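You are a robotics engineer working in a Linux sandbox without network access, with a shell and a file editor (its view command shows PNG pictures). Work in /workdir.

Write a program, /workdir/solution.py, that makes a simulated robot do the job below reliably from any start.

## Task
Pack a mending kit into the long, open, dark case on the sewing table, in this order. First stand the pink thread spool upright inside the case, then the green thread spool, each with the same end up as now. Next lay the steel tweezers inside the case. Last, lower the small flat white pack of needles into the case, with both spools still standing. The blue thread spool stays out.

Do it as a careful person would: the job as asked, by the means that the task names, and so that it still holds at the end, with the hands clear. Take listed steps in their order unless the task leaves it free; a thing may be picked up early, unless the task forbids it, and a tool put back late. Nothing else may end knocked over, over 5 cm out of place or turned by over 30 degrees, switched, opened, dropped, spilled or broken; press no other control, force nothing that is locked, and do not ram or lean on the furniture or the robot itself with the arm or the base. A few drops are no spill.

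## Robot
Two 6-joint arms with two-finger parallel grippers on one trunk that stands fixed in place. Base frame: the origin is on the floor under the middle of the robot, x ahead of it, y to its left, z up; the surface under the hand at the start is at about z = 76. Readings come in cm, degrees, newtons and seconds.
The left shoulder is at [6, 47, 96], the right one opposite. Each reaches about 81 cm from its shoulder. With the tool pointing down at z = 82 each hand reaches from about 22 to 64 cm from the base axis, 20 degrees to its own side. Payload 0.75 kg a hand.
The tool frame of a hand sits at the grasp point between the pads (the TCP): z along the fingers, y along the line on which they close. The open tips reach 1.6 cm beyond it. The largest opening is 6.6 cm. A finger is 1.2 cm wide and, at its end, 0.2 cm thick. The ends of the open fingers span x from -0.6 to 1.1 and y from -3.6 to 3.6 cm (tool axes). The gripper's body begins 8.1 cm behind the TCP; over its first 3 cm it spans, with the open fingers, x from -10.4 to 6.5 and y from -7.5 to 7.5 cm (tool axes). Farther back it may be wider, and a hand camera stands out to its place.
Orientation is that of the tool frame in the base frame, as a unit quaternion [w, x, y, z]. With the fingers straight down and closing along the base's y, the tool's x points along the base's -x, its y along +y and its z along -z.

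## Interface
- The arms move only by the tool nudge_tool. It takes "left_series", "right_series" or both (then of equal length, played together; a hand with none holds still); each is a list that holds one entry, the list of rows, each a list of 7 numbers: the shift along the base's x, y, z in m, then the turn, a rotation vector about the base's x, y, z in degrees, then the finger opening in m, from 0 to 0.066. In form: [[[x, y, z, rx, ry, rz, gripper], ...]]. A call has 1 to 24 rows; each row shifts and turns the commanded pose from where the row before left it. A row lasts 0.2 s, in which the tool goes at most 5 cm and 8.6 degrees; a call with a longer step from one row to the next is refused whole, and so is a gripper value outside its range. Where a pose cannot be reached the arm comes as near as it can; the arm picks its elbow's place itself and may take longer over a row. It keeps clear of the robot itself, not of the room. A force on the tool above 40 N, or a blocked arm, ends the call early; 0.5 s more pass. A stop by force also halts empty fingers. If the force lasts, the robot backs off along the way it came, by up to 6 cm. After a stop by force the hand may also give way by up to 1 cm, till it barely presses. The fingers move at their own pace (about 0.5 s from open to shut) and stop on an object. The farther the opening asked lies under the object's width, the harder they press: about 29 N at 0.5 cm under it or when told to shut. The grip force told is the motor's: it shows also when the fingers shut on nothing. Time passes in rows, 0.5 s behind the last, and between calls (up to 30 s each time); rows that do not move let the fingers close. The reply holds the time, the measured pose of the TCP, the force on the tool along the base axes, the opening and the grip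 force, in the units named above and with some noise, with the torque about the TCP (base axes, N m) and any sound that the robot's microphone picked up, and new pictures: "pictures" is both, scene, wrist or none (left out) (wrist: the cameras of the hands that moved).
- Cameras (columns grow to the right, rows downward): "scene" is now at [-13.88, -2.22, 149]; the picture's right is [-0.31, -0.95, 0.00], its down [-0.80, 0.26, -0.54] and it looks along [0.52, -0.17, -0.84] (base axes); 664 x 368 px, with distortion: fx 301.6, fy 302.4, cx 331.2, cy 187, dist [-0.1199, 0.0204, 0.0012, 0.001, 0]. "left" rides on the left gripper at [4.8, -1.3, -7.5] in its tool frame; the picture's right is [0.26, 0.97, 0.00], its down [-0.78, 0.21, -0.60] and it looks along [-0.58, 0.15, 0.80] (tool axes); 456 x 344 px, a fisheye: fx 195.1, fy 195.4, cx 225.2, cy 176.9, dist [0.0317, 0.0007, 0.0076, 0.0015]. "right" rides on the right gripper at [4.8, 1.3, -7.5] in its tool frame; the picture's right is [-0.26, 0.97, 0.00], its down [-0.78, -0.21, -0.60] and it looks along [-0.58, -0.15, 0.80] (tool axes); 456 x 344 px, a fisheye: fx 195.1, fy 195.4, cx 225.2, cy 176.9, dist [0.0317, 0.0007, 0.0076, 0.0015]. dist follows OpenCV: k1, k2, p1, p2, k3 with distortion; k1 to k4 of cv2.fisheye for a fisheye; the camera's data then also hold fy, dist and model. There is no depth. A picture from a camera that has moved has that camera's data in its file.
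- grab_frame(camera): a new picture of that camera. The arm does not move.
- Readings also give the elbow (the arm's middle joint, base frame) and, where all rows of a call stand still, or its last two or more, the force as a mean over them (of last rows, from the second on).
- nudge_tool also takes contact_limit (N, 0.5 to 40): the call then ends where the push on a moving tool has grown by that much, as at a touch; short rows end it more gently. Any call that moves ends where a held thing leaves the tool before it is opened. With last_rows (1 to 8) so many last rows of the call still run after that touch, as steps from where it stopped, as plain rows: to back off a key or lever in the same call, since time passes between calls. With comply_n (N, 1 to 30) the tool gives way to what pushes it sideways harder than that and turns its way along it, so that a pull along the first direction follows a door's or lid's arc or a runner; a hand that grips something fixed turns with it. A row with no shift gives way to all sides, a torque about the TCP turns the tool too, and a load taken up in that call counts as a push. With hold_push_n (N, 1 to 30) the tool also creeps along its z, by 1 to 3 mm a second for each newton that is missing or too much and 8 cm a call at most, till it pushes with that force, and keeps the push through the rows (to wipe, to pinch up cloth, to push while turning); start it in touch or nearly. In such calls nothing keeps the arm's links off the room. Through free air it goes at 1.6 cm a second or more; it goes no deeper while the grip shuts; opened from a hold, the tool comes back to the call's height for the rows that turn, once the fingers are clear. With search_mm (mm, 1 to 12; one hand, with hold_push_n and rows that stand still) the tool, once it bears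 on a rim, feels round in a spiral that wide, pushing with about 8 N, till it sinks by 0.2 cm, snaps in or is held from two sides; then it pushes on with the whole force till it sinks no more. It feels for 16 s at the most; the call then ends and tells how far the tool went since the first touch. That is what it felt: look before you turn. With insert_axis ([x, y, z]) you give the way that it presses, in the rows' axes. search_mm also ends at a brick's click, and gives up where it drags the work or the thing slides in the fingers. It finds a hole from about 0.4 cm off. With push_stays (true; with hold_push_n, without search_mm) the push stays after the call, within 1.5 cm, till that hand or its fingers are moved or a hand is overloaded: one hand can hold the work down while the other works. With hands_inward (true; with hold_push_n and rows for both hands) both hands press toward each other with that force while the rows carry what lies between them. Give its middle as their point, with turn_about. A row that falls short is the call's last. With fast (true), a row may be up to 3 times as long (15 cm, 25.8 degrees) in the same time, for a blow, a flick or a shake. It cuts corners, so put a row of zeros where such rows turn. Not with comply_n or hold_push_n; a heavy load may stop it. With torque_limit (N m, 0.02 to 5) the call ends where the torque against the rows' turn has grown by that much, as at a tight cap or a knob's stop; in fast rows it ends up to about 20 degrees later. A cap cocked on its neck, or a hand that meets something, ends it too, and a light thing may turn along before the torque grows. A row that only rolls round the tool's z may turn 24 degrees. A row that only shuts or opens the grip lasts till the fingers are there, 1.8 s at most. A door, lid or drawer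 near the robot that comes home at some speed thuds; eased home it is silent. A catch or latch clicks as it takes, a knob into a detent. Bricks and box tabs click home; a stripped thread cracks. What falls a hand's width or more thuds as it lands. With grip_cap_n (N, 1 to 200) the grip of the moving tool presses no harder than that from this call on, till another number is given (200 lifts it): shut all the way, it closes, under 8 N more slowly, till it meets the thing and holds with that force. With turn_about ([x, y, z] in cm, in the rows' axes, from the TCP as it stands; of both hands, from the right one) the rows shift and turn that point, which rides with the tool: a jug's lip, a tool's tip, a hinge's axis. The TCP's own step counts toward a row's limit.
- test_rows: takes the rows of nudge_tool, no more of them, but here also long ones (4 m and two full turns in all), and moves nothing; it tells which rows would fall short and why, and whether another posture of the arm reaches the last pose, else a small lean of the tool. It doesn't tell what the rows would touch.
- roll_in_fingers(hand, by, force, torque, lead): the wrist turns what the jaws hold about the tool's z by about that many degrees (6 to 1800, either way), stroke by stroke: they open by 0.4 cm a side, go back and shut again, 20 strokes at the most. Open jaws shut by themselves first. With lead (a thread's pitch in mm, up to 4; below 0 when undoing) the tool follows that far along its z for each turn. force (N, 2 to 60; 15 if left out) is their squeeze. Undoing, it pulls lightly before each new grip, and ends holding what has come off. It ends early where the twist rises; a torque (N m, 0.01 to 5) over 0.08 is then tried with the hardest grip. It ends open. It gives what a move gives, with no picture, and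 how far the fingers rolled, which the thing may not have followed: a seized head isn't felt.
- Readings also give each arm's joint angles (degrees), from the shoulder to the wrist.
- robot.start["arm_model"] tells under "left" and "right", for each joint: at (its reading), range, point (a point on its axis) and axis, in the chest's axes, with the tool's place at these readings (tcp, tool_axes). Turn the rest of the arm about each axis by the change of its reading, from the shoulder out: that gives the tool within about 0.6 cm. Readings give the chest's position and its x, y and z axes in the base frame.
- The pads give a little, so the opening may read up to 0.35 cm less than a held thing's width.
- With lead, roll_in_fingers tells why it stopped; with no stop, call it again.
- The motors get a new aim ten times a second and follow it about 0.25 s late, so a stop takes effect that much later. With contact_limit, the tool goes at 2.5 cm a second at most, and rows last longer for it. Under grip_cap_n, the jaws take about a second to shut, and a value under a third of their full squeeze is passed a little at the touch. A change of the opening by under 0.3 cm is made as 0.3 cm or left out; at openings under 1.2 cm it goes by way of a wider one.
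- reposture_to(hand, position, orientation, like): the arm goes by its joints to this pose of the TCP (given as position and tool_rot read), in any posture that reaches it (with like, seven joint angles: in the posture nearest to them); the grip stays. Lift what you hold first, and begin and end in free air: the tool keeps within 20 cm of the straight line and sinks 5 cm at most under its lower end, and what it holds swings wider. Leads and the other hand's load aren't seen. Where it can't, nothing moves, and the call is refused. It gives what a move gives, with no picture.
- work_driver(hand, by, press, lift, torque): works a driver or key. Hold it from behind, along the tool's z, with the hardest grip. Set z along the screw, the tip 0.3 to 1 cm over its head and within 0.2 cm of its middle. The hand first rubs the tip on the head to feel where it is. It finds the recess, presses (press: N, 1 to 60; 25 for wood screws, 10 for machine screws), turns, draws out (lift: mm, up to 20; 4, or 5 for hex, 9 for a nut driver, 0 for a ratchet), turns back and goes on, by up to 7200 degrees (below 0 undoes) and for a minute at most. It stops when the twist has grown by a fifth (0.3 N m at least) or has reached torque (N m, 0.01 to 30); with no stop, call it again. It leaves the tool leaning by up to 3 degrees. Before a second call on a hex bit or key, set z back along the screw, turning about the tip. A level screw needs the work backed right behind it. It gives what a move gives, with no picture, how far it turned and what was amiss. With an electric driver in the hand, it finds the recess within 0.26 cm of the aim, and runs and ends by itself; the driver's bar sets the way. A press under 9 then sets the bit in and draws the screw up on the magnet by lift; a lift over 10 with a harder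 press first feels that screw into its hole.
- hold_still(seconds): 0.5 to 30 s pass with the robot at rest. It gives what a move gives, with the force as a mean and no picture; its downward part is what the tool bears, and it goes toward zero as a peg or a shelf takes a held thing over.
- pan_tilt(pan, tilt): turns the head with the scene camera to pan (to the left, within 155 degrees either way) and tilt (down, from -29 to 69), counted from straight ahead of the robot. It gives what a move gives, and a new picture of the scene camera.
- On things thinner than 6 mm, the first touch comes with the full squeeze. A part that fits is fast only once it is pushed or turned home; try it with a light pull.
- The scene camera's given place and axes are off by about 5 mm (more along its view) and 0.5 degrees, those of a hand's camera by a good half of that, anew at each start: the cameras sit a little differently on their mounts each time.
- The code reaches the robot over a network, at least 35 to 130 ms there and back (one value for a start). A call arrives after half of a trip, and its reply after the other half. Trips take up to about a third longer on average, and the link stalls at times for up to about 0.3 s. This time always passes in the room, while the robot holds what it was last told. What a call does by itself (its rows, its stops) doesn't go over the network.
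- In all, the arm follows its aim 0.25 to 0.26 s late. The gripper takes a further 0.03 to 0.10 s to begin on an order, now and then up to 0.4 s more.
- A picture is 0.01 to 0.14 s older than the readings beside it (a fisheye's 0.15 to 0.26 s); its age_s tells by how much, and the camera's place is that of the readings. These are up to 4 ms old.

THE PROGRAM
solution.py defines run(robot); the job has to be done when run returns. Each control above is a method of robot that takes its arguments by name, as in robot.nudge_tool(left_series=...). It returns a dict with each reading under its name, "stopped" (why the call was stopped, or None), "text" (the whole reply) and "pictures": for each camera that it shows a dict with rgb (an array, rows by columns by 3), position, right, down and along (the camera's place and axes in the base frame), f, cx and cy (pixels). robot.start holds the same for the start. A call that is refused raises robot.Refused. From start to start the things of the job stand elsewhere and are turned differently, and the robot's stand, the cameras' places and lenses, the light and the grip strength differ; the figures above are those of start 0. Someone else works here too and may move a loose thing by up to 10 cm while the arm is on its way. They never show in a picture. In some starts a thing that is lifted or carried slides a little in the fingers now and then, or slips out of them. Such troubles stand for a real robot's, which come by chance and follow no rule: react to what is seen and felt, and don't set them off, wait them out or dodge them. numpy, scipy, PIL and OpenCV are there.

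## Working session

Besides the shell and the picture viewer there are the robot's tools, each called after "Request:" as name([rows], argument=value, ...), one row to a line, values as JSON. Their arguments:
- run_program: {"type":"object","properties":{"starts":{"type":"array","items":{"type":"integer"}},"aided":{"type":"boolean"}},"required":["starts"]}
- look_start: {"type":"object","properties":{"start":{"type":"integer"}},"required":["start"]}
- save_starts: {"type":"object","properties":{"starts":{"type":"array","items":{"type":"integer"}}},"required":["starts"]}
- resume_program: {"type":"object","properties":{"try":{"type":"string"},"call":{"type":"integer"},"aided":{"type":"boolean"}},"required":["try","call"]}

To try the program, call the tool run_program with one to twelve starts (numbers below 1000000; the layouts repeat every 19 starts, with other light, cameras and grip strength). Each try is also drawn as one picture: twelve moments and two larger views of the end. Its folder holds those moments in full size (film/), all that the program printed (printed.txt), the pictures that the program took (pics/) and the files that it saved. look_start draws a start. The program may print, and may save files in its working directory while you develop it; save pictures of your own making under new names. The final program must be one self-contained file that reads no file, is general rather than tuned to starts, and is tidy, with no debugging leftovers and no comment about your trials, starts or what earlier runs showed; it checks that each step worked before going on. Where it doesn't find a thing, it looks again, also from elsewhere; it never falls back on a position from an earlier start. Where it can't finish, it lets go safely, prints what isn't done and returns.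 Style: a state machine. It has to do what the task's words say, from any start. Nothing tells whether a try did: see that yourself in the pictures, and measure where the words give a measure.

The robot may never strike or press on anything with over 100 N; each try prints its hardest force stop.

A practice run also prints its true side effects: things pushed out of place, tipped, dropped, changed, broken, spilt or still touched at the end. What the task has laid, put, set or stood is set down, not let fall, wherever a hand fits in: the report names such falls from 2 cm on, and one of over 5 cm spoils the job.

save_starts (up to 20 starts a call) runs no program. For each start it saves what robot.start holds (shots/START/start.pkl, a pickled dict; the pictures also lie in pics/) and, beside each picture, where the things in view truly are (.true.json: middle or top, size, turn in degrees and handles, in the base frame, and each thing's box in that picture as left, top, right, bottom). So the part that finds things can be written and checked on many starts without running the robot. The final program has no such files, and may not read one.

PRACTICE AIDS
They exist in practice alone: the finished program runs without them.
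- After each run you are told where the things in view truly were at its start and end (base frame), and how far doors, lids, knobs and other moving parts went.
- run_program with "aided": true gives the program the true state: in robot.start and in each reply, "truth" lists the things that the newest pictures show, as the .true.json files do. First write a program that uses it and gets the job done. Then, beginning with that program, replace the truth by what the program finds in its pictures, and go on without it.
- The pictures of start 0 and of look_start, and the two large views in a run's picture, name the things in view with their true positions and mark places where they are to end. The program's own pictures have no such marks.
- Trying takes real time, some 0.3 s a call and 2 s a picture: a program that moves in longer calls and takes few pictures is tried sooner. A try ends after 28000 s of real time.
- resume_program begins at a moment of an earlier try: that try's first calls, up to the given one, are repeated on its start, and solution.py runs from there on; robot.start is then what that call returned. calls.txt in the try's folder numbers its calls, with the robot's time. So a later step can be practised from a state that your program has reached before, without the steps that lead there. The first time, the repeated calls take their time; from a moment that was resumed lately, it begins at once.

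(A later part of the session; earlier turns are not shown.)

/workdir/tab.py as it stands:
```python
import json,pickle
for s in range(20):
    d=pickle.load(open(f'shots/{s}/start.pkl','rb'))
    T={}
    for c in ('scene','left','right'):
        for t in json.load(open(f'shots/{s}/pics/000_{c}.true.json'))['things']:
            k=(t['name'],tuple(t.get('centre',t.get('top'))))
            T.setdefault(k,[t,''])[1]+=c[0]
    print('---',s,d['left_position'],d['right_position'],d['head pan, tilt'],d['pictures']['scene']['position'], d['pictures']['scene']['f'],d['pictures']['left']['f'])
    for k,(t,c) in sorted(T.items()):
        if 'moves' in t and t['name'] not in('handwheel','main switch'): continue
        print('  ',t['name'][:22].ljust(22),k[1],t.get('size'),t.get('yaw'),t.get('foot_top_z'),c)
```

View /workdir/v/scene0.png

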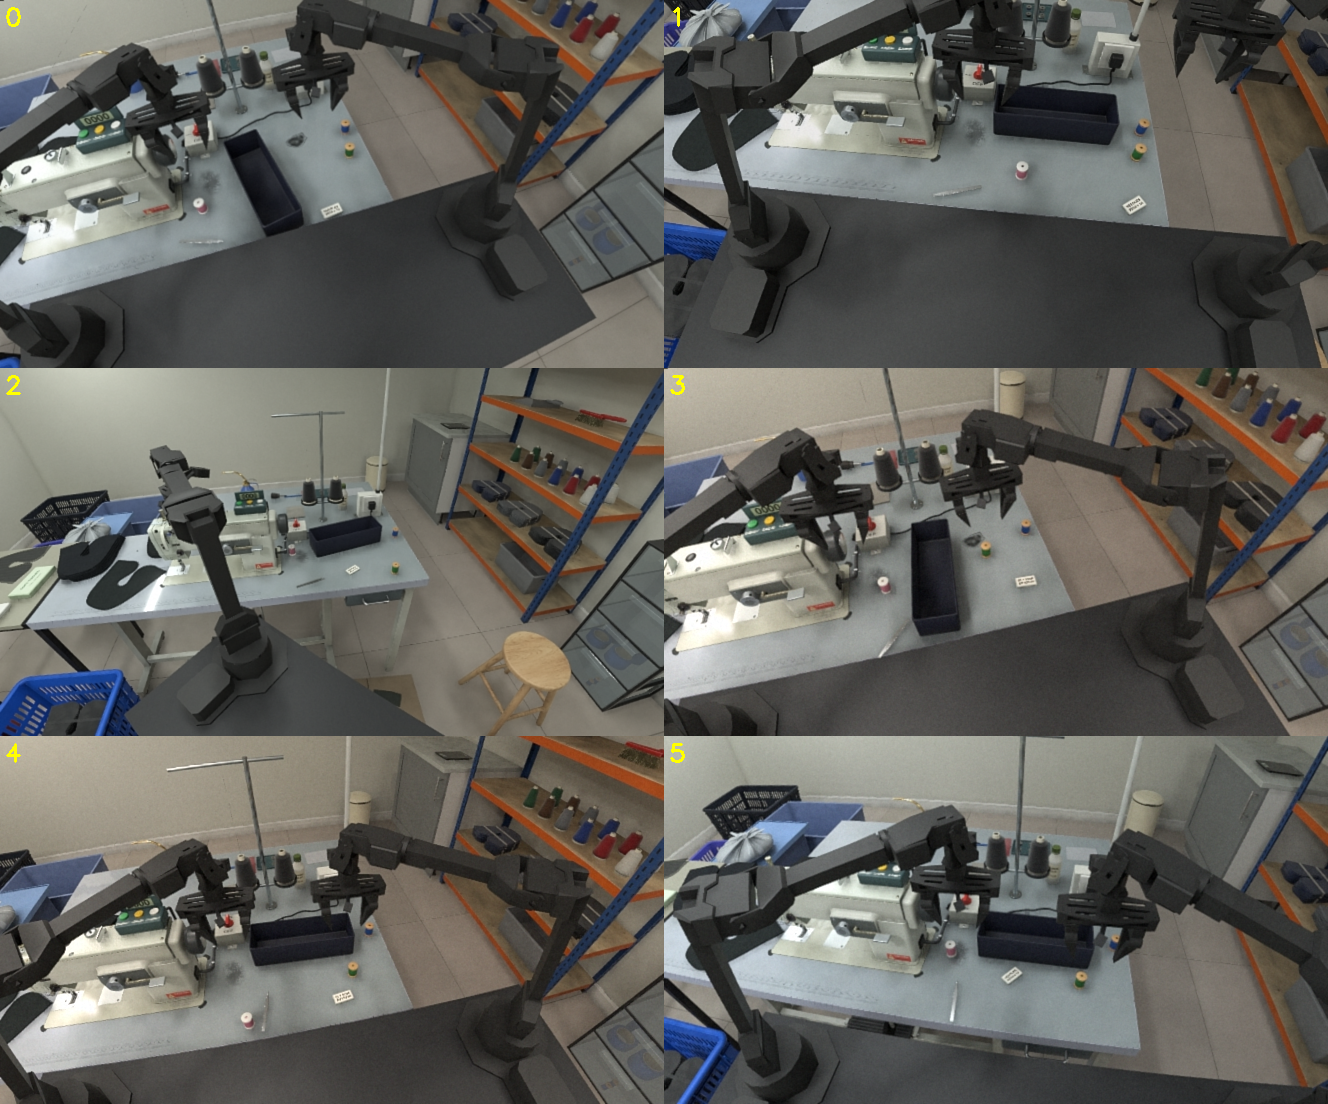

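View /workdir/v/scene6.png

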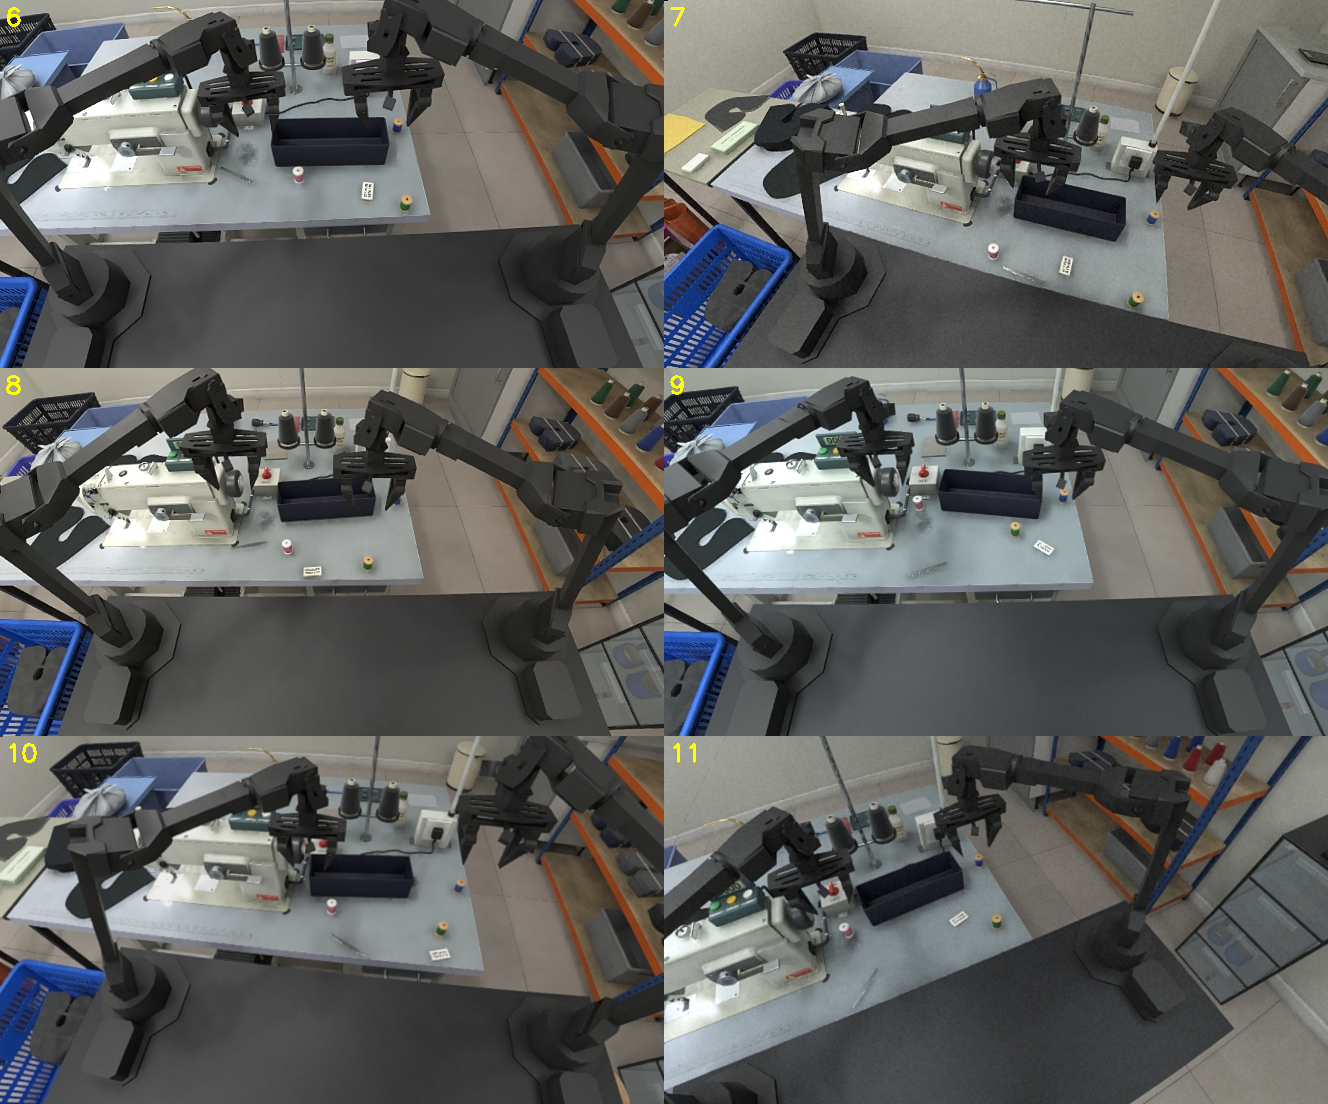

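View /workdir/v/scene12.png

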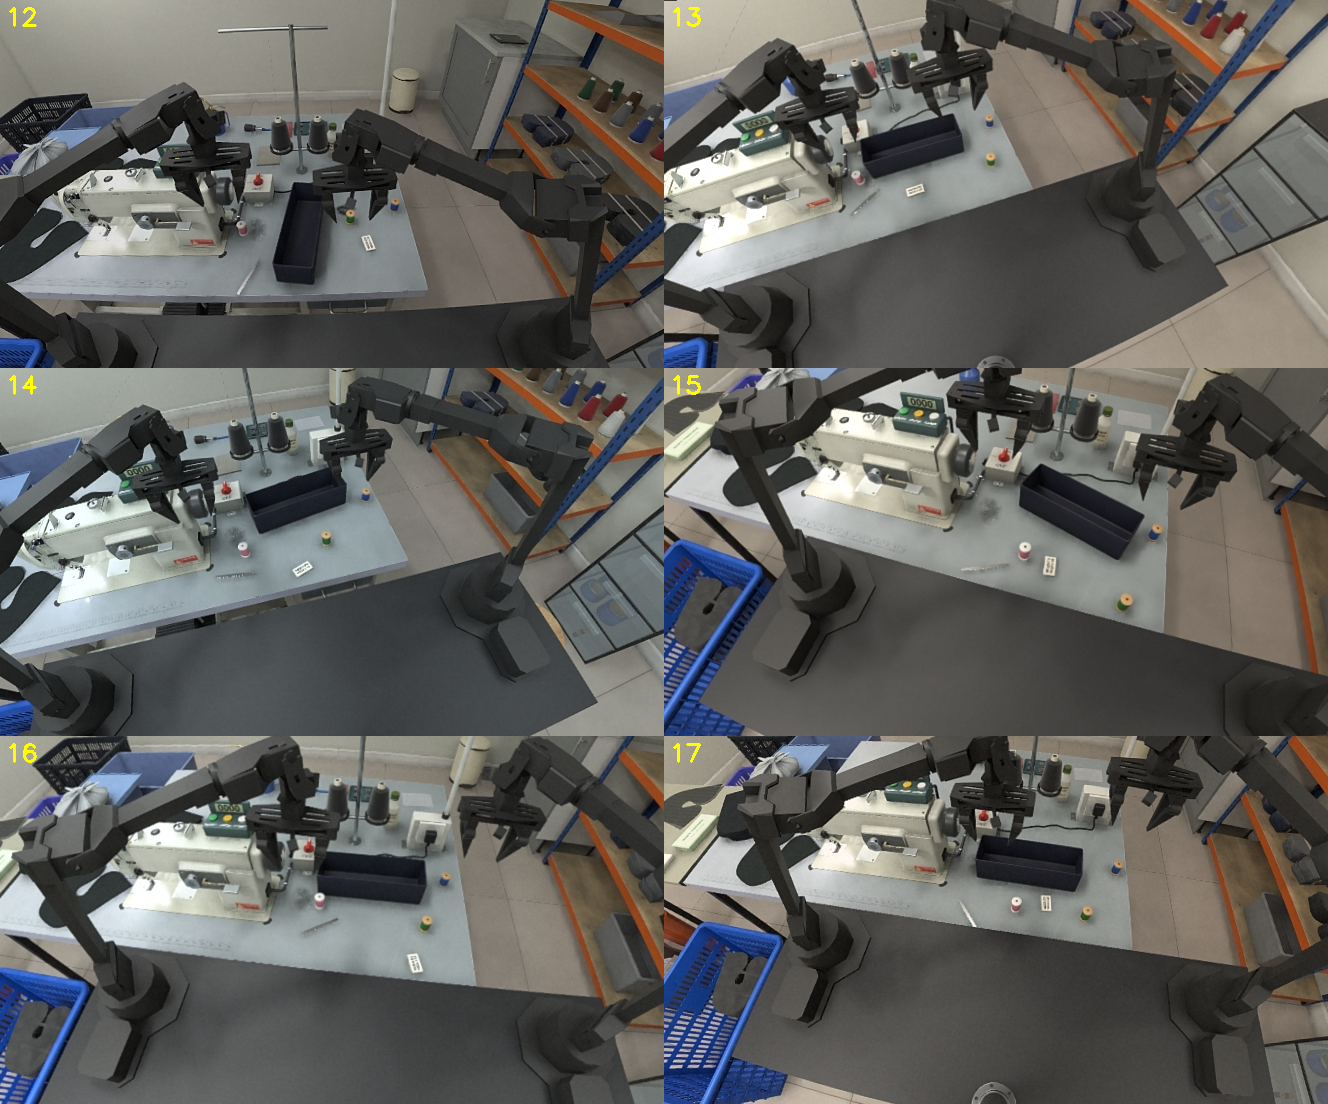

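```bash
cd /workdir; python3 -c "
import pickle,numpy as np,cv2
ims=[]
for s in (5,9,12,13,2,7):
    d=pickle.load(open(f'shots/{s}/start.pkl','rb'))
    im=d['pictures']['left']['rgb'][:,:,::-1].copy()
    cv2.putText(im,str(s),(5,25),0,0.8,(0,255,255),2)
    ims.append(im)
cv2.imwrite('v/a.png',np.vstack([np.hstack(ims[i:i+3]) for i in (0,3)]))
ims=[]
for s,(x,y) in ((9,(260,130)),(12,(240,210)),(13,(200,160)),(2,(300,170))):
    d=pickle.load(open(f'shots/{s}/start.pkl','rb'))
    im=d['pictures']['scene']['rgb'][y-70:y+70,x-85:x+85,::-1].copy()
    ims.append(cv2.resize(im,None,fx=4,fy=4,interpolation=cv2.INTER_CUBIC))
cv2.imwrite('v/b.png',np.vstack([np.hstack(ims[i:i+2]) for i in (0,2)]))
"
```

```text
(no output)
```

View /workdir/v/a.png

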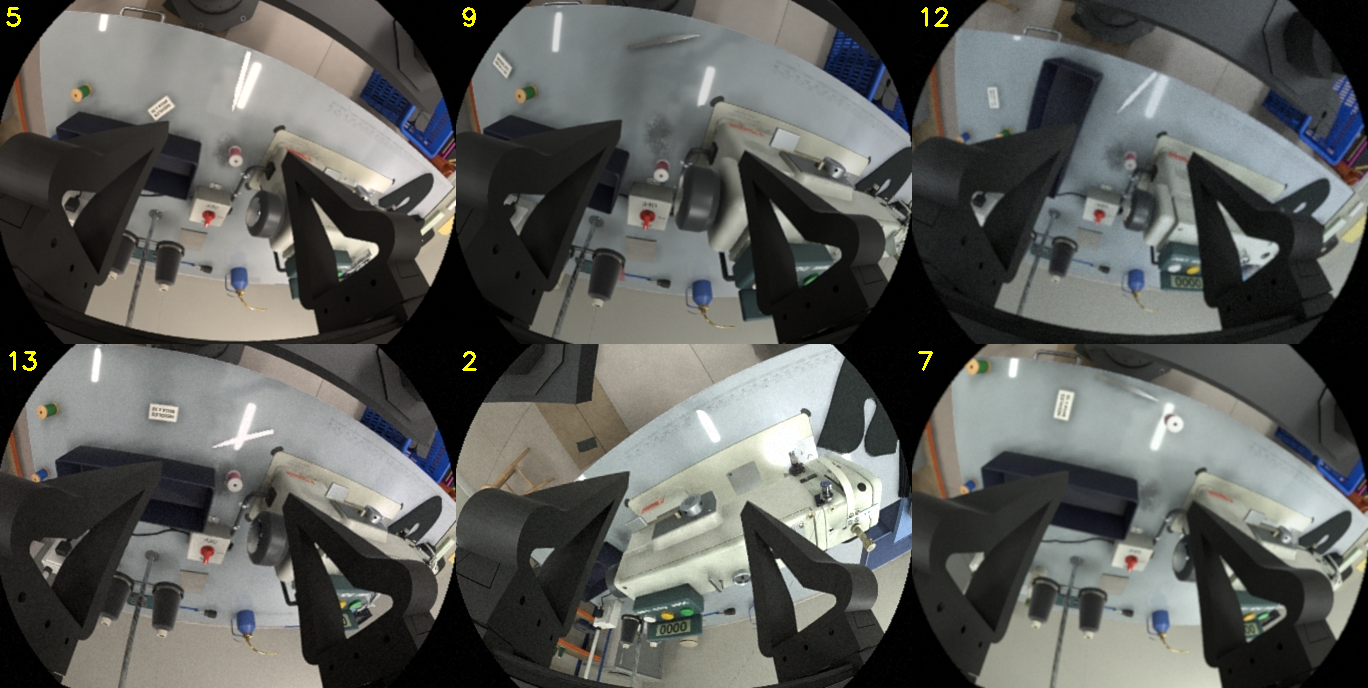

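View /workdir/v/b.png

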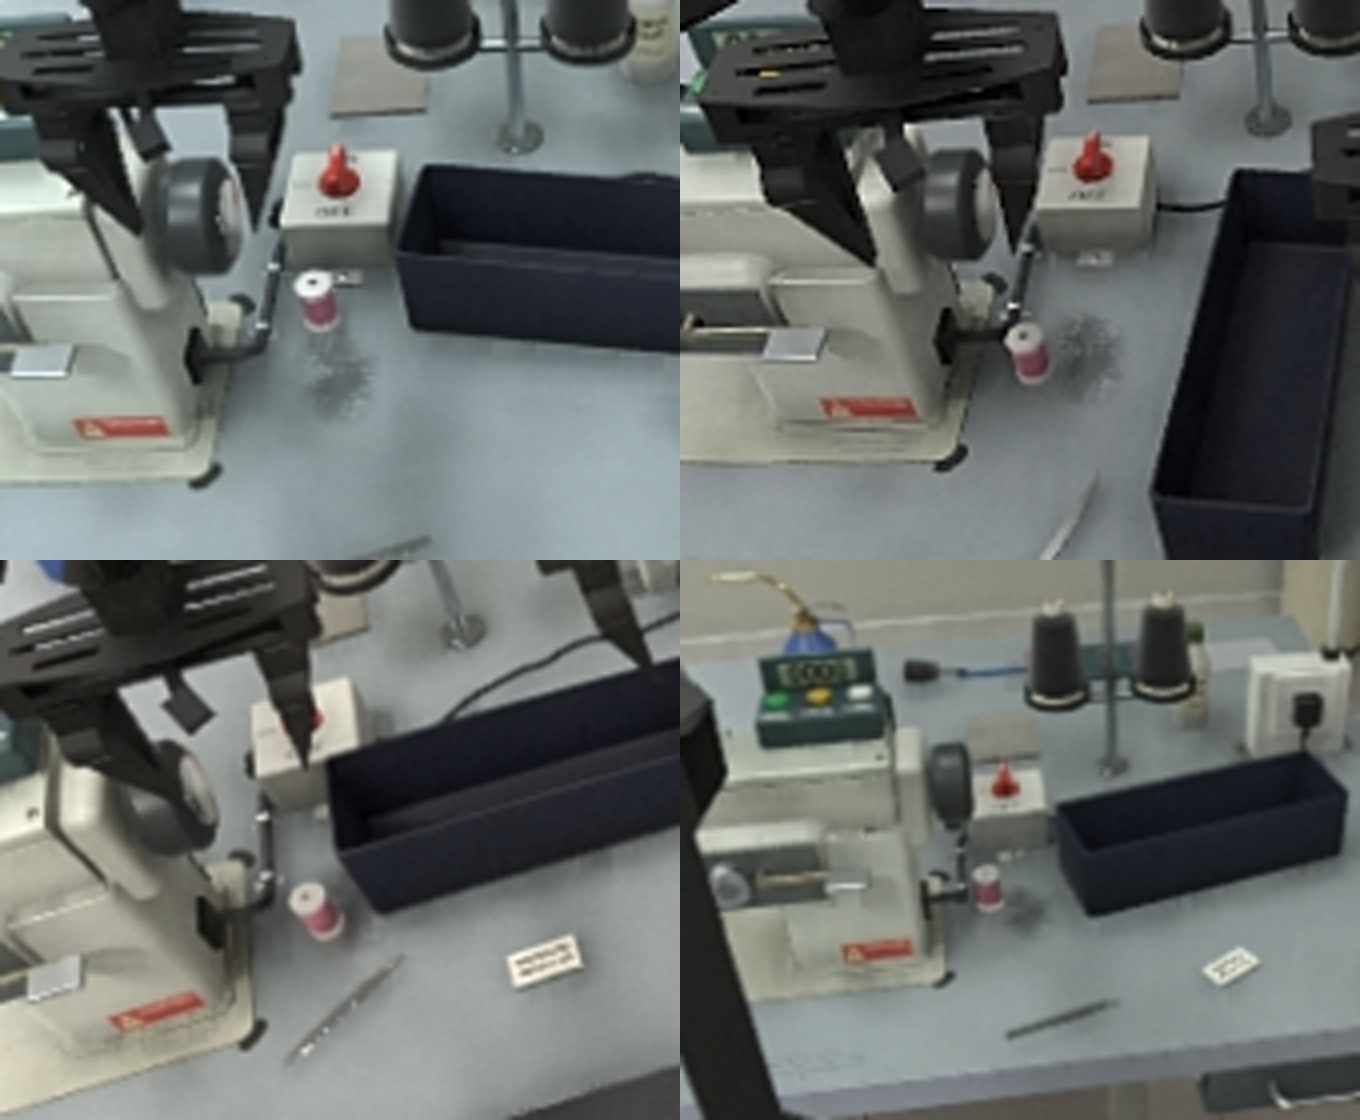

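```bash
cd /workdir
cat > solution.py <<'E'
import numpy as np, pickle
from scipy.spatial.transform import Rotation as Rot
def q_of(R):
    x,y,z,w=Rot.from_matrix(R).as_quat(); return [w,x,y,z]
def run(robot):
    log=[]
    def keep(tag,r):
        log.append((tag,r)); return r
    keep('start',robot.start)
    print([m for m in dir(robot) if not m.startswith('_')])
    r=robot.nudge_tool(left_series=[[[-0.005,0.02,0.008,0,0,0,0.066]]*12],right_series=[[[0,0,0.01,0,0,0,0.066]]*12])
    print(r['text']); print(list(r))
    R=np.array([[-1,0,0],[0,0,1],[0,1,0.]]).T
    R=np.column_stack([[0,0,-1],[-1,0,0],[0,1,0]])
    r=robot.reposture_to(hand='right',position=[20,6,135],orientation=q_of(R))
    print(r['text'])
    r=keep('pt',robot.pan_tilt(pan=0,tilt=22))
    print(r['text'])
    r=robot.test_rows(right_series=[[[0,0,0,0,90,0,0.066],[0,0,0,0,90,0,0.066],[0,0,0,0,90,0,0.066]]])
    print(r['text'],list(r))
    r=robot.nudge_tool(right_series=[[[0,0,0,0,-20,0,0.066]]*4],pictures='scene')
    keep('roll',r)
    for i in range(12):
        r=keep('roll',robot.nudge_tool(right_series=[[[0,0,0,0,15,0,0.066],[0,0,0,0,0,0,0.066]]],pictures='scene'))
        print(r['right_position'],r['right_tool_rot'],r['right_joint angles'],r['stopped'])
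    for i in range(12):
        r=keep('roll2',robot.nudge_tool(right_series=[[[0,0,0,0,-15,0,0.02],[0,0,0,0,0,0,0.02]]],pictures='scene'))
        print(r['right_position'],r['right_tool_rot'],r['right_joint angles'],r['stopped'],r['right_opening'])
    r=robot.grab_frame(camera='right'); print(list(r),r['text'])
    pickle.dump(log,open('log.pkl','wb'))
E
```

```text
(no output)
```

Request:
run_program(starts=[4], aided=true)

```text
start 4: the program ran to its end; ended at 33 s after 30 calls; force stops 0; side effects: none; picture: runs/002_start4/film.png
truly, at the start (base frame, cm): thread spool middle [25.9, 12.1, 78.1], turned -170.0 degrees; thread spool middle [36.0, -18.6, 78.1], turned 159.0 degrees; tweezers middle [29.1, 7.5, 76.4], turned -11.0 degrees; black case of eyelet boxes middle [49.1, -5.7, 80.3], turned -93.0 degrees; sealed pack of machine needles middle [28.8, -14.0, 76.4], turned 8.0 degrees; handwheel middle [43.0, 22.3, 93.5], turned to 0.0 degrees (shut 0.0, open 360.0); lamp key middle [45.6, 29.8, 102.5], slid to -0.0 (shut 0.0, open 0.3); tack key middle [45.6, 33.6, 102.5], slid to -0.0 (shut 0.0, open 0.3); reverse lever middle [35.1, 34.7, 89.2], turned to -0.0 degrees (shut 0.0, open 22.0); seam key middle [45.6, 37.5, 102.5], slid to -0.0 (shut 0.0, open 0.3); thread spool middle [50.5, -28.0, 78.1], turned -90.0 degrees; main switch middle [59.5, 17.0, 82.6], turned to 180.0 degrees (shut 0.0, open 180.0); winder latch middle [43.3, 43.8, 100.3], turned to 0.0 degrees (shut 0.0, open 48.0); stitch length dial middle [35.9, 43.8, 89.2], turned to 90.0 degrees (shut 0.0, open 180.0); table drawer middle [38.6, -11.0, 66.3], slid to 0.0 (shut 0.0, open 25.0); winder spindle middle [45.0, 47.5, 99.6], turned to 0.0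 degrees (shut 0.0, open 360.0)
truly, at the end (base frame, cm): thread spool middle [25.9, 12.1, 78.1], turned -170.0 degrees; thread spool middle [36.0, -18.6, 78.1], turned 159.0 degrees; tweezers middle [29.1, 7.5, 76.4], turned -11.0 degrees; black case of eyelet boxes middle [49.1, -5.7, 80.3], turned -93.0 degrees; sealed pack of machine needles middle [28.8, -14.0, 76.4], turned 8.0 degrees; tack key middle [45.6, 33.6, 102.5], slid to -0.0 (shut 0.0, open 0.3); seam key middle [45.6, 37.5, 102.5], slid to -0.0 (shut 0.0, open 0.3); lamp key middle [45.6, 29.8, 102.5], slid to -0.0 (shut 0.0, open 0.3); reverse lever middle [35.1, 34.7, 89.2], turned to -0.0 degrees (shut 0.0, open 22.0); stitch length dial middle [35.9, 43.8, 89.2], turned to 90.0 degrees (shut 0.0, open 180.0); handwheel middle [43.0, 22.3, 93.5], turned to 0.0 degrees (shut 0.0, open 360.0); pre-tension nut middle [36.3, 62.5, 98.0], turned to 135.0 degrees (shut 0.0, open 270.0); foot pressure screw middle [44.8, 66.3, 101.9], turned to 135.0 degrees (shut 0.0, open 270.0); tension nut middle [37.1, 62.6, 87.7], turned to 135.0 degrees (shut 0.0, open 270.0)
truly, parts that move: handwheel turns from 0 (shut) to 360 (open) degrees: 0 at the start, 0 to 0 on the way, 0 at the end; lamp key slides from 0 (shut) to 3 (open) mm: -0 at the start, -0 to -0 on the way, -0 at the end; tack key slides from 0 (shut) to 3 (open) mm: -0 at the start, -0 to -0 on the way, -0 at the end; reverse lever turns from 0 (shut) to 22 (open) degrees: -0 at the start, -0 to -0 on the way, -0 at the end; seam key slides from 0 (shut) to 3 (open) mm: -0 at the start, -0 to -0 on the way, -0 at the end; main switch turns from 0 (shut) to 180 (open) degrees: 180 at the start, 180 to 180 on the way, 180 at the end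; winder latch turns from 0 (shut) to 48 (open) degrees: 0 at the start, 0 to 0 on the way, 0 at the end; stitch length dial turns from 0 (shut) to 180 (open) degrees: 90 at the start, 90 to 90 on the way, 90 at the end

[20.61, 7.19, 132.98] [-0.677, 0.702, -0.16, -0.153] [66.9, 4.7, 0.0, 69.3, 53.4, 29.0, -115.1] None
[20.58, 7.18, 132.96] [-0.651, 0.676, -0.248, -0.239] [66.9, 4.6, 0.0, 69.3, 53.4, 29.1, -100.3] None
[20.52, 7.17, 132.97] [-0.614, 0.638, -0.335, -0.323] [67.0, 4.6, 0.0, 69.3, 53.5, 29.2, -85.2] None
[20.59, 7.15, 132.91] [-0.566, 0.588, -0.417, -0.399] [67.0, 4.6, 0.0, 69.4, 52.9, 29.2, -69.6] None
[20.57, 7.14, 133.02] [-0.512, 0.529, -0.487, -0.47] [67.0, 4.6, 0.0, 69.4, 53.5, 29.0, -55.5] None
[20.55, 7.14, 133.04] [0.445, -0.46, 0.553, 0.534] [67.0, 4.5, 0.0, 69.4, 53.6, 29.0, -40.4] None
[20.48, 7.13, 133.08] [0.371, -0.384, 0.607, 0.588] [67.0, 4.5, 0.0, 69.4, 54.0, 29.1, -25.7] None
[20.53, 7.13, 133.1] [0.292, -0.3, 0.652, 0.632] [67.0, 4.5, 0.0, 69.5, 53.8, 28.8, -10.4] None
[20.44, 7.13, 132.97] [0.205, -0.214, 0.688, 0.663] [67.0, 4.5, 0.0, 69.5, 53.6, 29.2, 4.7] None
[20.45, 7.12, 132.97] [0.118, -0.123, 0.71, 0.683] [67.0, 4.5, 0.0, 69.5, 53.5, 29.2, 19.8] None
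[20.52, 7.1, 132.94] [0.026, -0.027, 0.721, 0.692] [67.0, 4.5, 0.0, 69.5, 52.8, 29.3, 35.7] None
[20.49, 7.1, 133.02] [-0.065, 0.067, 0.717, 0.691] [67.0, 4.4, 0.0, 69.5, 53.3, 29.1, 50.2] None
[20.52, 7.08, 133.12] [0.026, -0.024, 0.718, 0.696] [67.0, 4.4, 0.0, 69.5, 53.6, 28.8, 35.1] None 1.98
[20.38, 7.07, 132.96] [0.114, -0.121, 0.711, 0.683] [67.0, 4.4, 0.0, 69.5, 53.3, 29.5, 20.5] None 1.98
[20.43, 7.05, 133.12] [0.201, -0.209, 0.688, 0.666] [67.0, 4.4, 0.0, 69.5, 53.7, 29.2, 5.4] None 1.98
[20.44, 7.04, 133.14] [0.289, -0.299, 0.654, 0.632] [67.0, 4.3, 0.0, 69.5, 53.8, 29.1, -10.0] None 1.98
[20.44, 7.03, 133.17] [0.369, -0.381, 0.608, 0.591] [67.0, 4.3, 0.0, 69.6, 54.0, 29.0, -25.1] None 1.98
[20.45, 7.05, 133.17] [0.445, -0.459, 0.551, 0.535] [67.0, 4.3, 0.0, 69.6, 54.0, 28.9, -40.6] None 1.98
[20.43, 7.02, 133.11] [-0.509, 0.528, -0.488, -0.473] [67.0, 4.3, 0.0, 69.6, 53.7, 29.1, -55.1] None 1.98
[20.5, 7.03, 133.19] [-0.568, 0.584, -0.417, -0.403] [67.0, 4.3, 0.0, 69.7, 53.7, 28.7, -70.0] None 1.98
[20.46, 7.01, 133.07] [-0.614, 0.635, -0.338, -0.325] [67.0, 4.3, 0.0, 69.6, 53.2, 29.0, -84.6] None 1.98
[20.36, 7.02, 133.11] [-0.651, 0.675, -0.249, -0.242] [67.0, 4.2, 0.0, 69.6, 53.5, 29.2, -100.1] None 1.98
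[20.35, 7.01, 133.16] [-0.678, 0.701, -0.158, -0.155] [67.0, 4.2, 0.0, 69.6, 53.7, 29.2, -115.2] None 1.98
[20.34, 7.0, 133.17] [-0.692, 0.715, -0.067, -0.068] [67.0, 4.2, 0.0, 69.6, 53.8, 29.2, -129.9] None 1.98
['stopped', 'text', 'taken', 'truth', 'pictures'] taken
```

```bash
cd /workdir; ls . runs/002_start4 runs/002_start4/*/ | head -90; head -c 3500 runs/002_start4/printed.txt; head -5 runs/002_start4/calls.txt | cut -c1-300
```

```text
.:
pics
runs
shots
solution.py
start0
tab.py
v

runs/002_start4:
calls.txt
film
film.png
log.pkl
pics
printed.txt
solution.py

runs/002_start4/film/:
00_0s.png
01_8s.png
02_10s.png
03_14s.png
04_16s.png
05_18s.png
06_21s.png
07_24s.png
08_26s.png
09_28s.png
10_30s.png
11_33s.png

runs/002_start4/pics/:
000_left.json
000_left.png
000_right.json
000_right.png
000_scene.json
000_scene.png
004_scene.json
004_scene.png
006_scene.json
006_scene.png
007_scene.json
007_scene.png
008_scene.json
008_scene.png
009_scene.json
009_scene.png
010_scene.json
010_scene.png
011_scene.json
011_scene.png
012_scene.json
012_scene.png
013_scene.json
013_scene.png
014_scene.json
014_scene.png
015_scene.json
015_scene.png
016_scene.json
016_scene.png
017_scene.json
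017_scene.png
018_scene.json
018_scene.png
019_scene.json
019_scene.png
020_scene.json
020_scene.png
021_scene.json
021_scene.png
022_scene.json
022_scene.png
023_scene.json
023_scene.png
024_scene.json
024_scene.png
025_scene.json
025_scene.png
026_scene.json
026_scene.png
027_scene.json
027_scene.png
028_scene.json
028_scene.png
029_scene.json
029_scene.png
['Refused', 'start']
clock: 3.0
left_position: [28.09, 34.81, 113.08]
left_tool_rot: [-0.003, 0.001, 1.0, 0.0]
left_contact_force: [10.0, -6.3, 6.0]
left_moment: [-0.13, -0.41, 0.04]
left_opening: 6.6
left_finger_force: 0.1
left_joint angles: [28.8, -18.5, 0.0, 95.5, 0.2, 103.4, 28.7]
left_elbow: [2.59, 48.88, 126.3]
right_position: [32.16, -14.72, 115.4]
right_tool_rot: [-0.003, -0.001, 1.0, -0.005]
right_contact_force: [-13.4, -16.6, -17.0]
right_moment: [0.18, -0.22, 0.03]
right_opening: 6.6
right_finger_force: 0.1
right_joint angles: [51.0, 16.9, 0.0, 48.7, -0.1, 114.9, 50.8]
right_elbow: [15.1, -35.8, 122.99]
left joints allow a turn about the tool's z of: [200.0, -140.0]
right joints allow a turn about the tool's z of: [120.0, -220.0]
chest position: [0.0, 0.01, 96.0]
chest axes: [[1.0, 0.0, 0.0], [0.0, 1.0, 0.0], [0.0, 0.0, 1.0]]
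head pan, tilt: [-11.8, 45.5]
['stopped', 'text', 'clock', 'left_position', 'left_tool_rot', 'left_contact_force', 'left_moment', 'left_opening', 'left_finger_force', 'left_joint angles', 'left_elbow', 'right_position', 'right_tool_rot', 'right_contact_force', 'right_moment', 'right_opening', 'right_finger_force', 'right_joint angles', 'right_elbow', "left joints allow a turn about the tool's z of", "right joints allow a turn about the tool's z of", 'chest position', 'chest axes', 'head pan, tilt', 'truth', 'pictures']
clock: 5.4
left_position: [28.04, 34.89, 113.07]
left_tool_rot: [-0.004, 0.0, 1.0, 0.0]
left_contact_force: [8.2, -6.0, 4.4]
left_moment: [-0.1, -0.39, 0.04]
left_opening: 6.6
left_finger_force: 0.1
left_joint angles: [28.6, -18.6, 0.0, 95.6, 0.3, 103.5, 28.6]
left_elbow: [2.59, 48.88, 126.3]
right_position: [20.61, 7.17, 132.98]
right_tool_rot: [0.486, -0.508, 0.511, 0.494]
right_contact_force: [9.5, 16.7, 11.0]
right_moment: [-0.22, -0.06, 0.19]
right_opening: 6.6
right_finger_force: 0.0
right_joint angles: [66.7, 4.8, 0.0, 69.1, 53.8, 29.6, -50.2]
right_elbow: [9.31, -39.3, 125.4]
chest position: [0.0, 0.01, 96.0]
chest axes: [[1.0, 0.0, 0.0], [0.0, 1.0, 0.0], [0.0, 0.0, 1.0]]
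head pan, tilt: [-11.8, 45.5]
clock: 6.8
left_position: [28.02, 34.9, 113.07]
left_tool_rot: [-0.005, 0.0, 1.0, 0.0]
left_contact_force: [8.6, -5.8, 3.1]
left_moment: [-0.1, -0.37, 0.07]
left_opening: 6.6
left_finger_force: 0.1
left_joint angles: [28.6, -18.6, 0.0, 95.7, 0.3, 103.5, 28.6]
left_elbow: [2.59, 48.88, 126.3]
right_position: [20.6, 7.17, 132.98]
right_tool_rot: [0.486, -0.507, 0.511, 0.495]
right_contact_force: [8.4, 14.8, 10.1]
right_moment: [-0.22, -0.09, 0.24]
right_opening: 6.6
right_finger_force: 0.1
right_joint angles: [66.8, 4.7, 0.0, 69.2, 53.9, 29.5, -50.3]
right_elbow: [9.31, -39.3, 125.4]
chest position: [0.0, 0.01, 96.0]
chest axes: [[1.0, 0.0, 0.0], [0.0, 1.0, 0.0], [0.0, 0.0, 1.0]]
head pan, tilt: [0.1, 22.0]
right hand would fall short: row 3 (row 3: joint 6 at its end (1 is at the shoulder); short by 0.3 cm and 41.0 degrees; another posture of the arm reaches the last pose) ['stopped', 'text', 'right hand would fall short', 'truth', 'pictures']
[20.61, 7.19, 132.98] [-0.677, 0.702, -0.16, -0.153] [66.9, 4.7, 0.0, 69.3, 53.4, 29.0, -115.1] None
[20.58, 7.18, 132.96] [-0.651, 0.676, -0.248, -0.239] [66.9, 4.6, 0.0, 69.3, 53.4, 29.1, -100.3] None
[20.52, 7.17, 132.97] [-0.614, 0.638, -0.335, -0.323] [67.0, 4.6, 0.0, 69.3, 53.5, 29.2, -85.2] None
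[20.59, 7.15, 132.91] [-0.566, 0.588, -0.417, -0.399] [67.0, 4.6, 0.0, 69.4, 52.9, 29.2, -69.6] None
[20.57, 7.14, 133.02] [-0.512, 0.529, -0.487,1 3.0 s nudge_tool
2 5.4 s reposture_to
3 6.8 s pan_tilt
4 6.8 s test_rows
5 8.4 s nudge_tool
```

View /workdir/runs/002_start4/film.png

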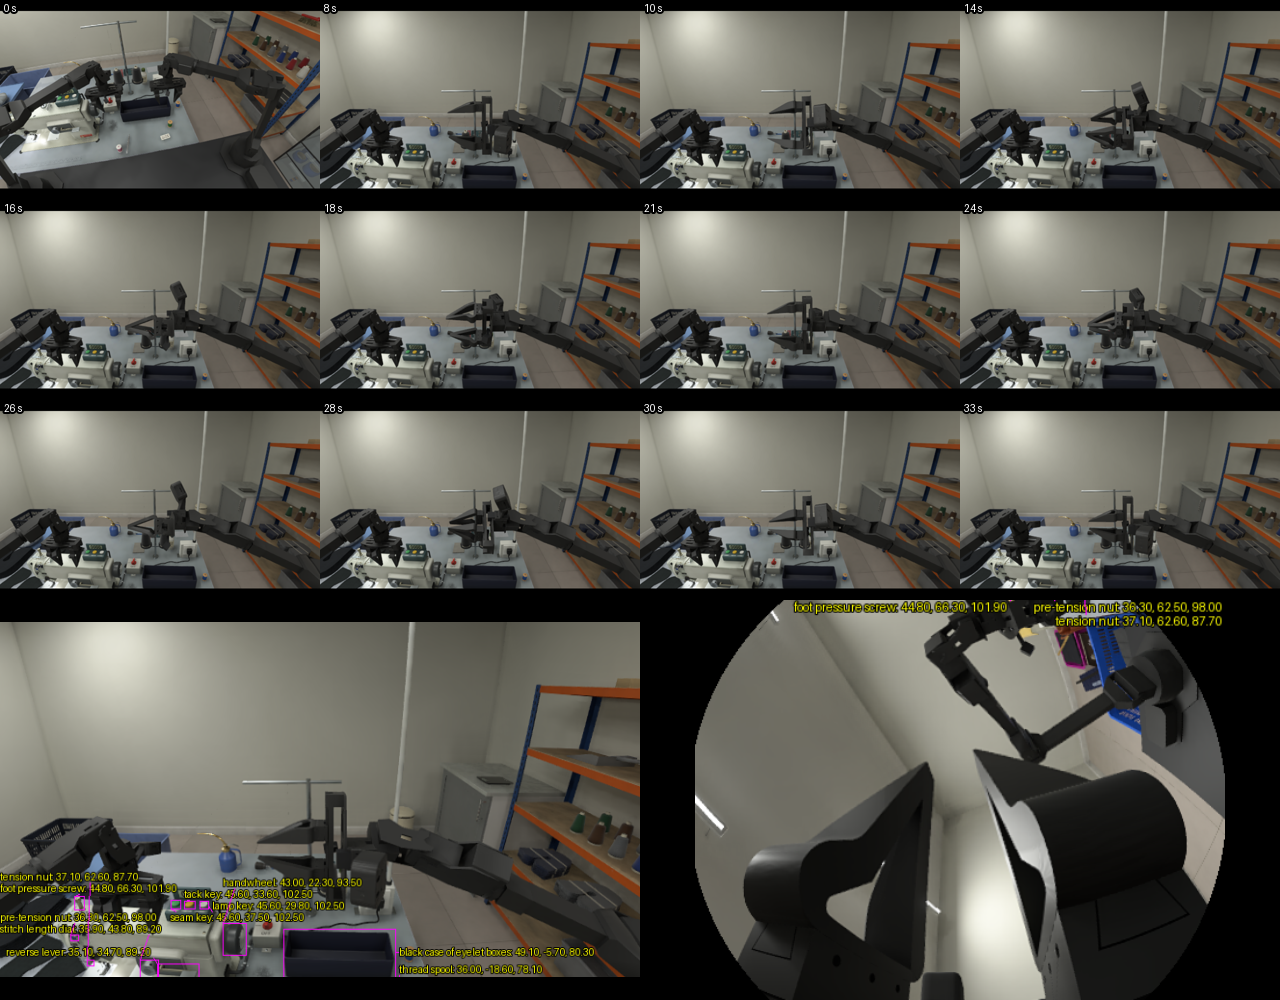

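```bash
cd /workdir; cat > dev.py <<'E'
import numpy as np, cv2, pickle, json
from scipy.spatial.transform import Rotation as Rot
def R_of(q): return Rot.from_quat([q[1],q[2],q[3],q[0]]).as_matrix()
def camR(p):
    U,_,V=np.linalg.svd(np.column_stack([p['right'],p['down'],p['along']])); return U@V
def proj(p,X,R=None,c=None):
    R=camR(p) if R is None else R; c=np.asarray(p['position']) if c is None else c
    Y=(np.asarray(X,float)-c)@R; d=p['dist']
    if p['model']=='fisheye':
        r=np.hypot(Y[...,0],Y[...,1])+1e-12; t=np.arctan2(r,Y[...,2]); t2=t*t
        s=t*(1+t2*(d[0]+t2*(d[1]+t2*(d[2]+t2*d[3]))))/r; x=Y[...,0]*s; y=Y[...,1]*s
    else:
        a=Y[...,0]/Y[...,2]; b=Y[...,1]/Y[...,2]; r2=a*a+b*b; k=1+r2*(d[0]+r2*(d[1]+r2*d[4]))
        x=a*k+2*d[2]*a*b+d[3]*(r2+2*a*a); y=b*k+d[2]*(r2+2*b*b)+2*d[3]*a*b
    return np.stack([p['f']*x+p['cx'],p['fy']*y+p['cy']],-1)
def warp(p,X,**k):
    uv=proj(p,X,**k).astype(np.float32); return cv2.remap(np.ascontiguousarray(p['rgb'][:,:,::-1]),uv[...,0],uv[...,1],cv2.INTER_CUBIC)
E
cat > g1.py <<'E'
from dev import *
log=pickle.load(open('runs/002_start4/log.pkl','rb'))
ims=[]
for tag,r in log[2:]:
    p=r['pictures']['scene']; R=R_of(r['right_tool_rot']); t=np.array(r['right_position'])
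    v=R.T@(p['position']-t); print(tag,np.round(np.degrees(np.arctan2(v[1],v[0]))),np.round(v,1))
def view(i,ax):
    tag,r=log[2+i]; p=r['pictures']['scene']; R=R_of(r['right_tool_rot']); t=np.array(r['right_position'])
    S=22; z=np.arange(4,-26,-1/S); a=np.arange(-12,10,1/S)
    Z,A=np.meshgrid(z,a); X=t+Z[...,None]*R[:,2]+A[...,None]*R[:,ax]
    im=warp(p,X); im=(255*(im/255.)**0.55).astype(np.uint8)
    for zz in range(4,-26,-2):
        x=int((4-zz)*S); im[::4,x]=(0,255,255); cv2.putText(im,str(zz),(x,12),0,0.4,(0,0,255))
    for aa in range(-12,10,2):
        y=int((aa+12)*S); im[y,::4]=(0,255,255); cv2.putText(im,str(aa),(0,y),0,0.4,(0,0,255))
    return im
import sys
a=[int(x) for x in sys.argv[1:]]
if a: cv2.imwrite('v/a.png',np.vstack([np.hstack([view(a[0],1),view(a[1],0)]),np.hstack([view(a[2],1),view(a[3],0)])]))
E
python3 g1.py
```

```text
roll -157.0 [-35.  -14.7  -7.8]
roll -172.0 [-37.7  -5.3  -8. ]
roll 173.0 [-37.8   4.4  -8. ]
roll 158.0 [-35.3  14.1  -7.9]
roll 143.0 [-30.5  22.8  -8.1]
roll 128.0 [-23.6  29.8  -7.9]
roll 113.0 [-15.   34.9  -7.9]
roll 98.0 [-5.4 37.5 -7.8]
roll 83.0 [ 4.5 37.7 -7.8]
roll 68.0 [14.1 35.2 -7.9]
roll 53.0 [22.6 30.4 -7.9]
roll 38.0 [29.9 23.4 -8. ]
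roll 23.0 [34.9 14.8 -7.9]
roll2 38.0 [30.  23.2 -7.8]
roll2 53.0 [22.8 30.2 -7.8]
roll2 67.0 [14.6 34.9 -7.7]
roll2 83.0 [ 4.8 37.5 -7.8]
roll2 98.0 [-5.  37.5 -7.6]
roll2 113.0 [-14.9  34.8  -7.6]
roll2 128.0 [-23.3  29.8  -7.6]
roll2 143.0 [-30.1  23.   -7.7]
roll2 158.0 [-35.1  14.3  -7.8]
roll2 173.0 [-37.5   4.6  -7.7]
roll2 -172.0 [-37.4  -5.3  -7.6]
roll2 -157.0 [-34.9 -14.6  -7.5]
```

```bash
cd /workdir; python3 g1.py 2 7 22 16 >/dev/null
```

```text
(no output)
```

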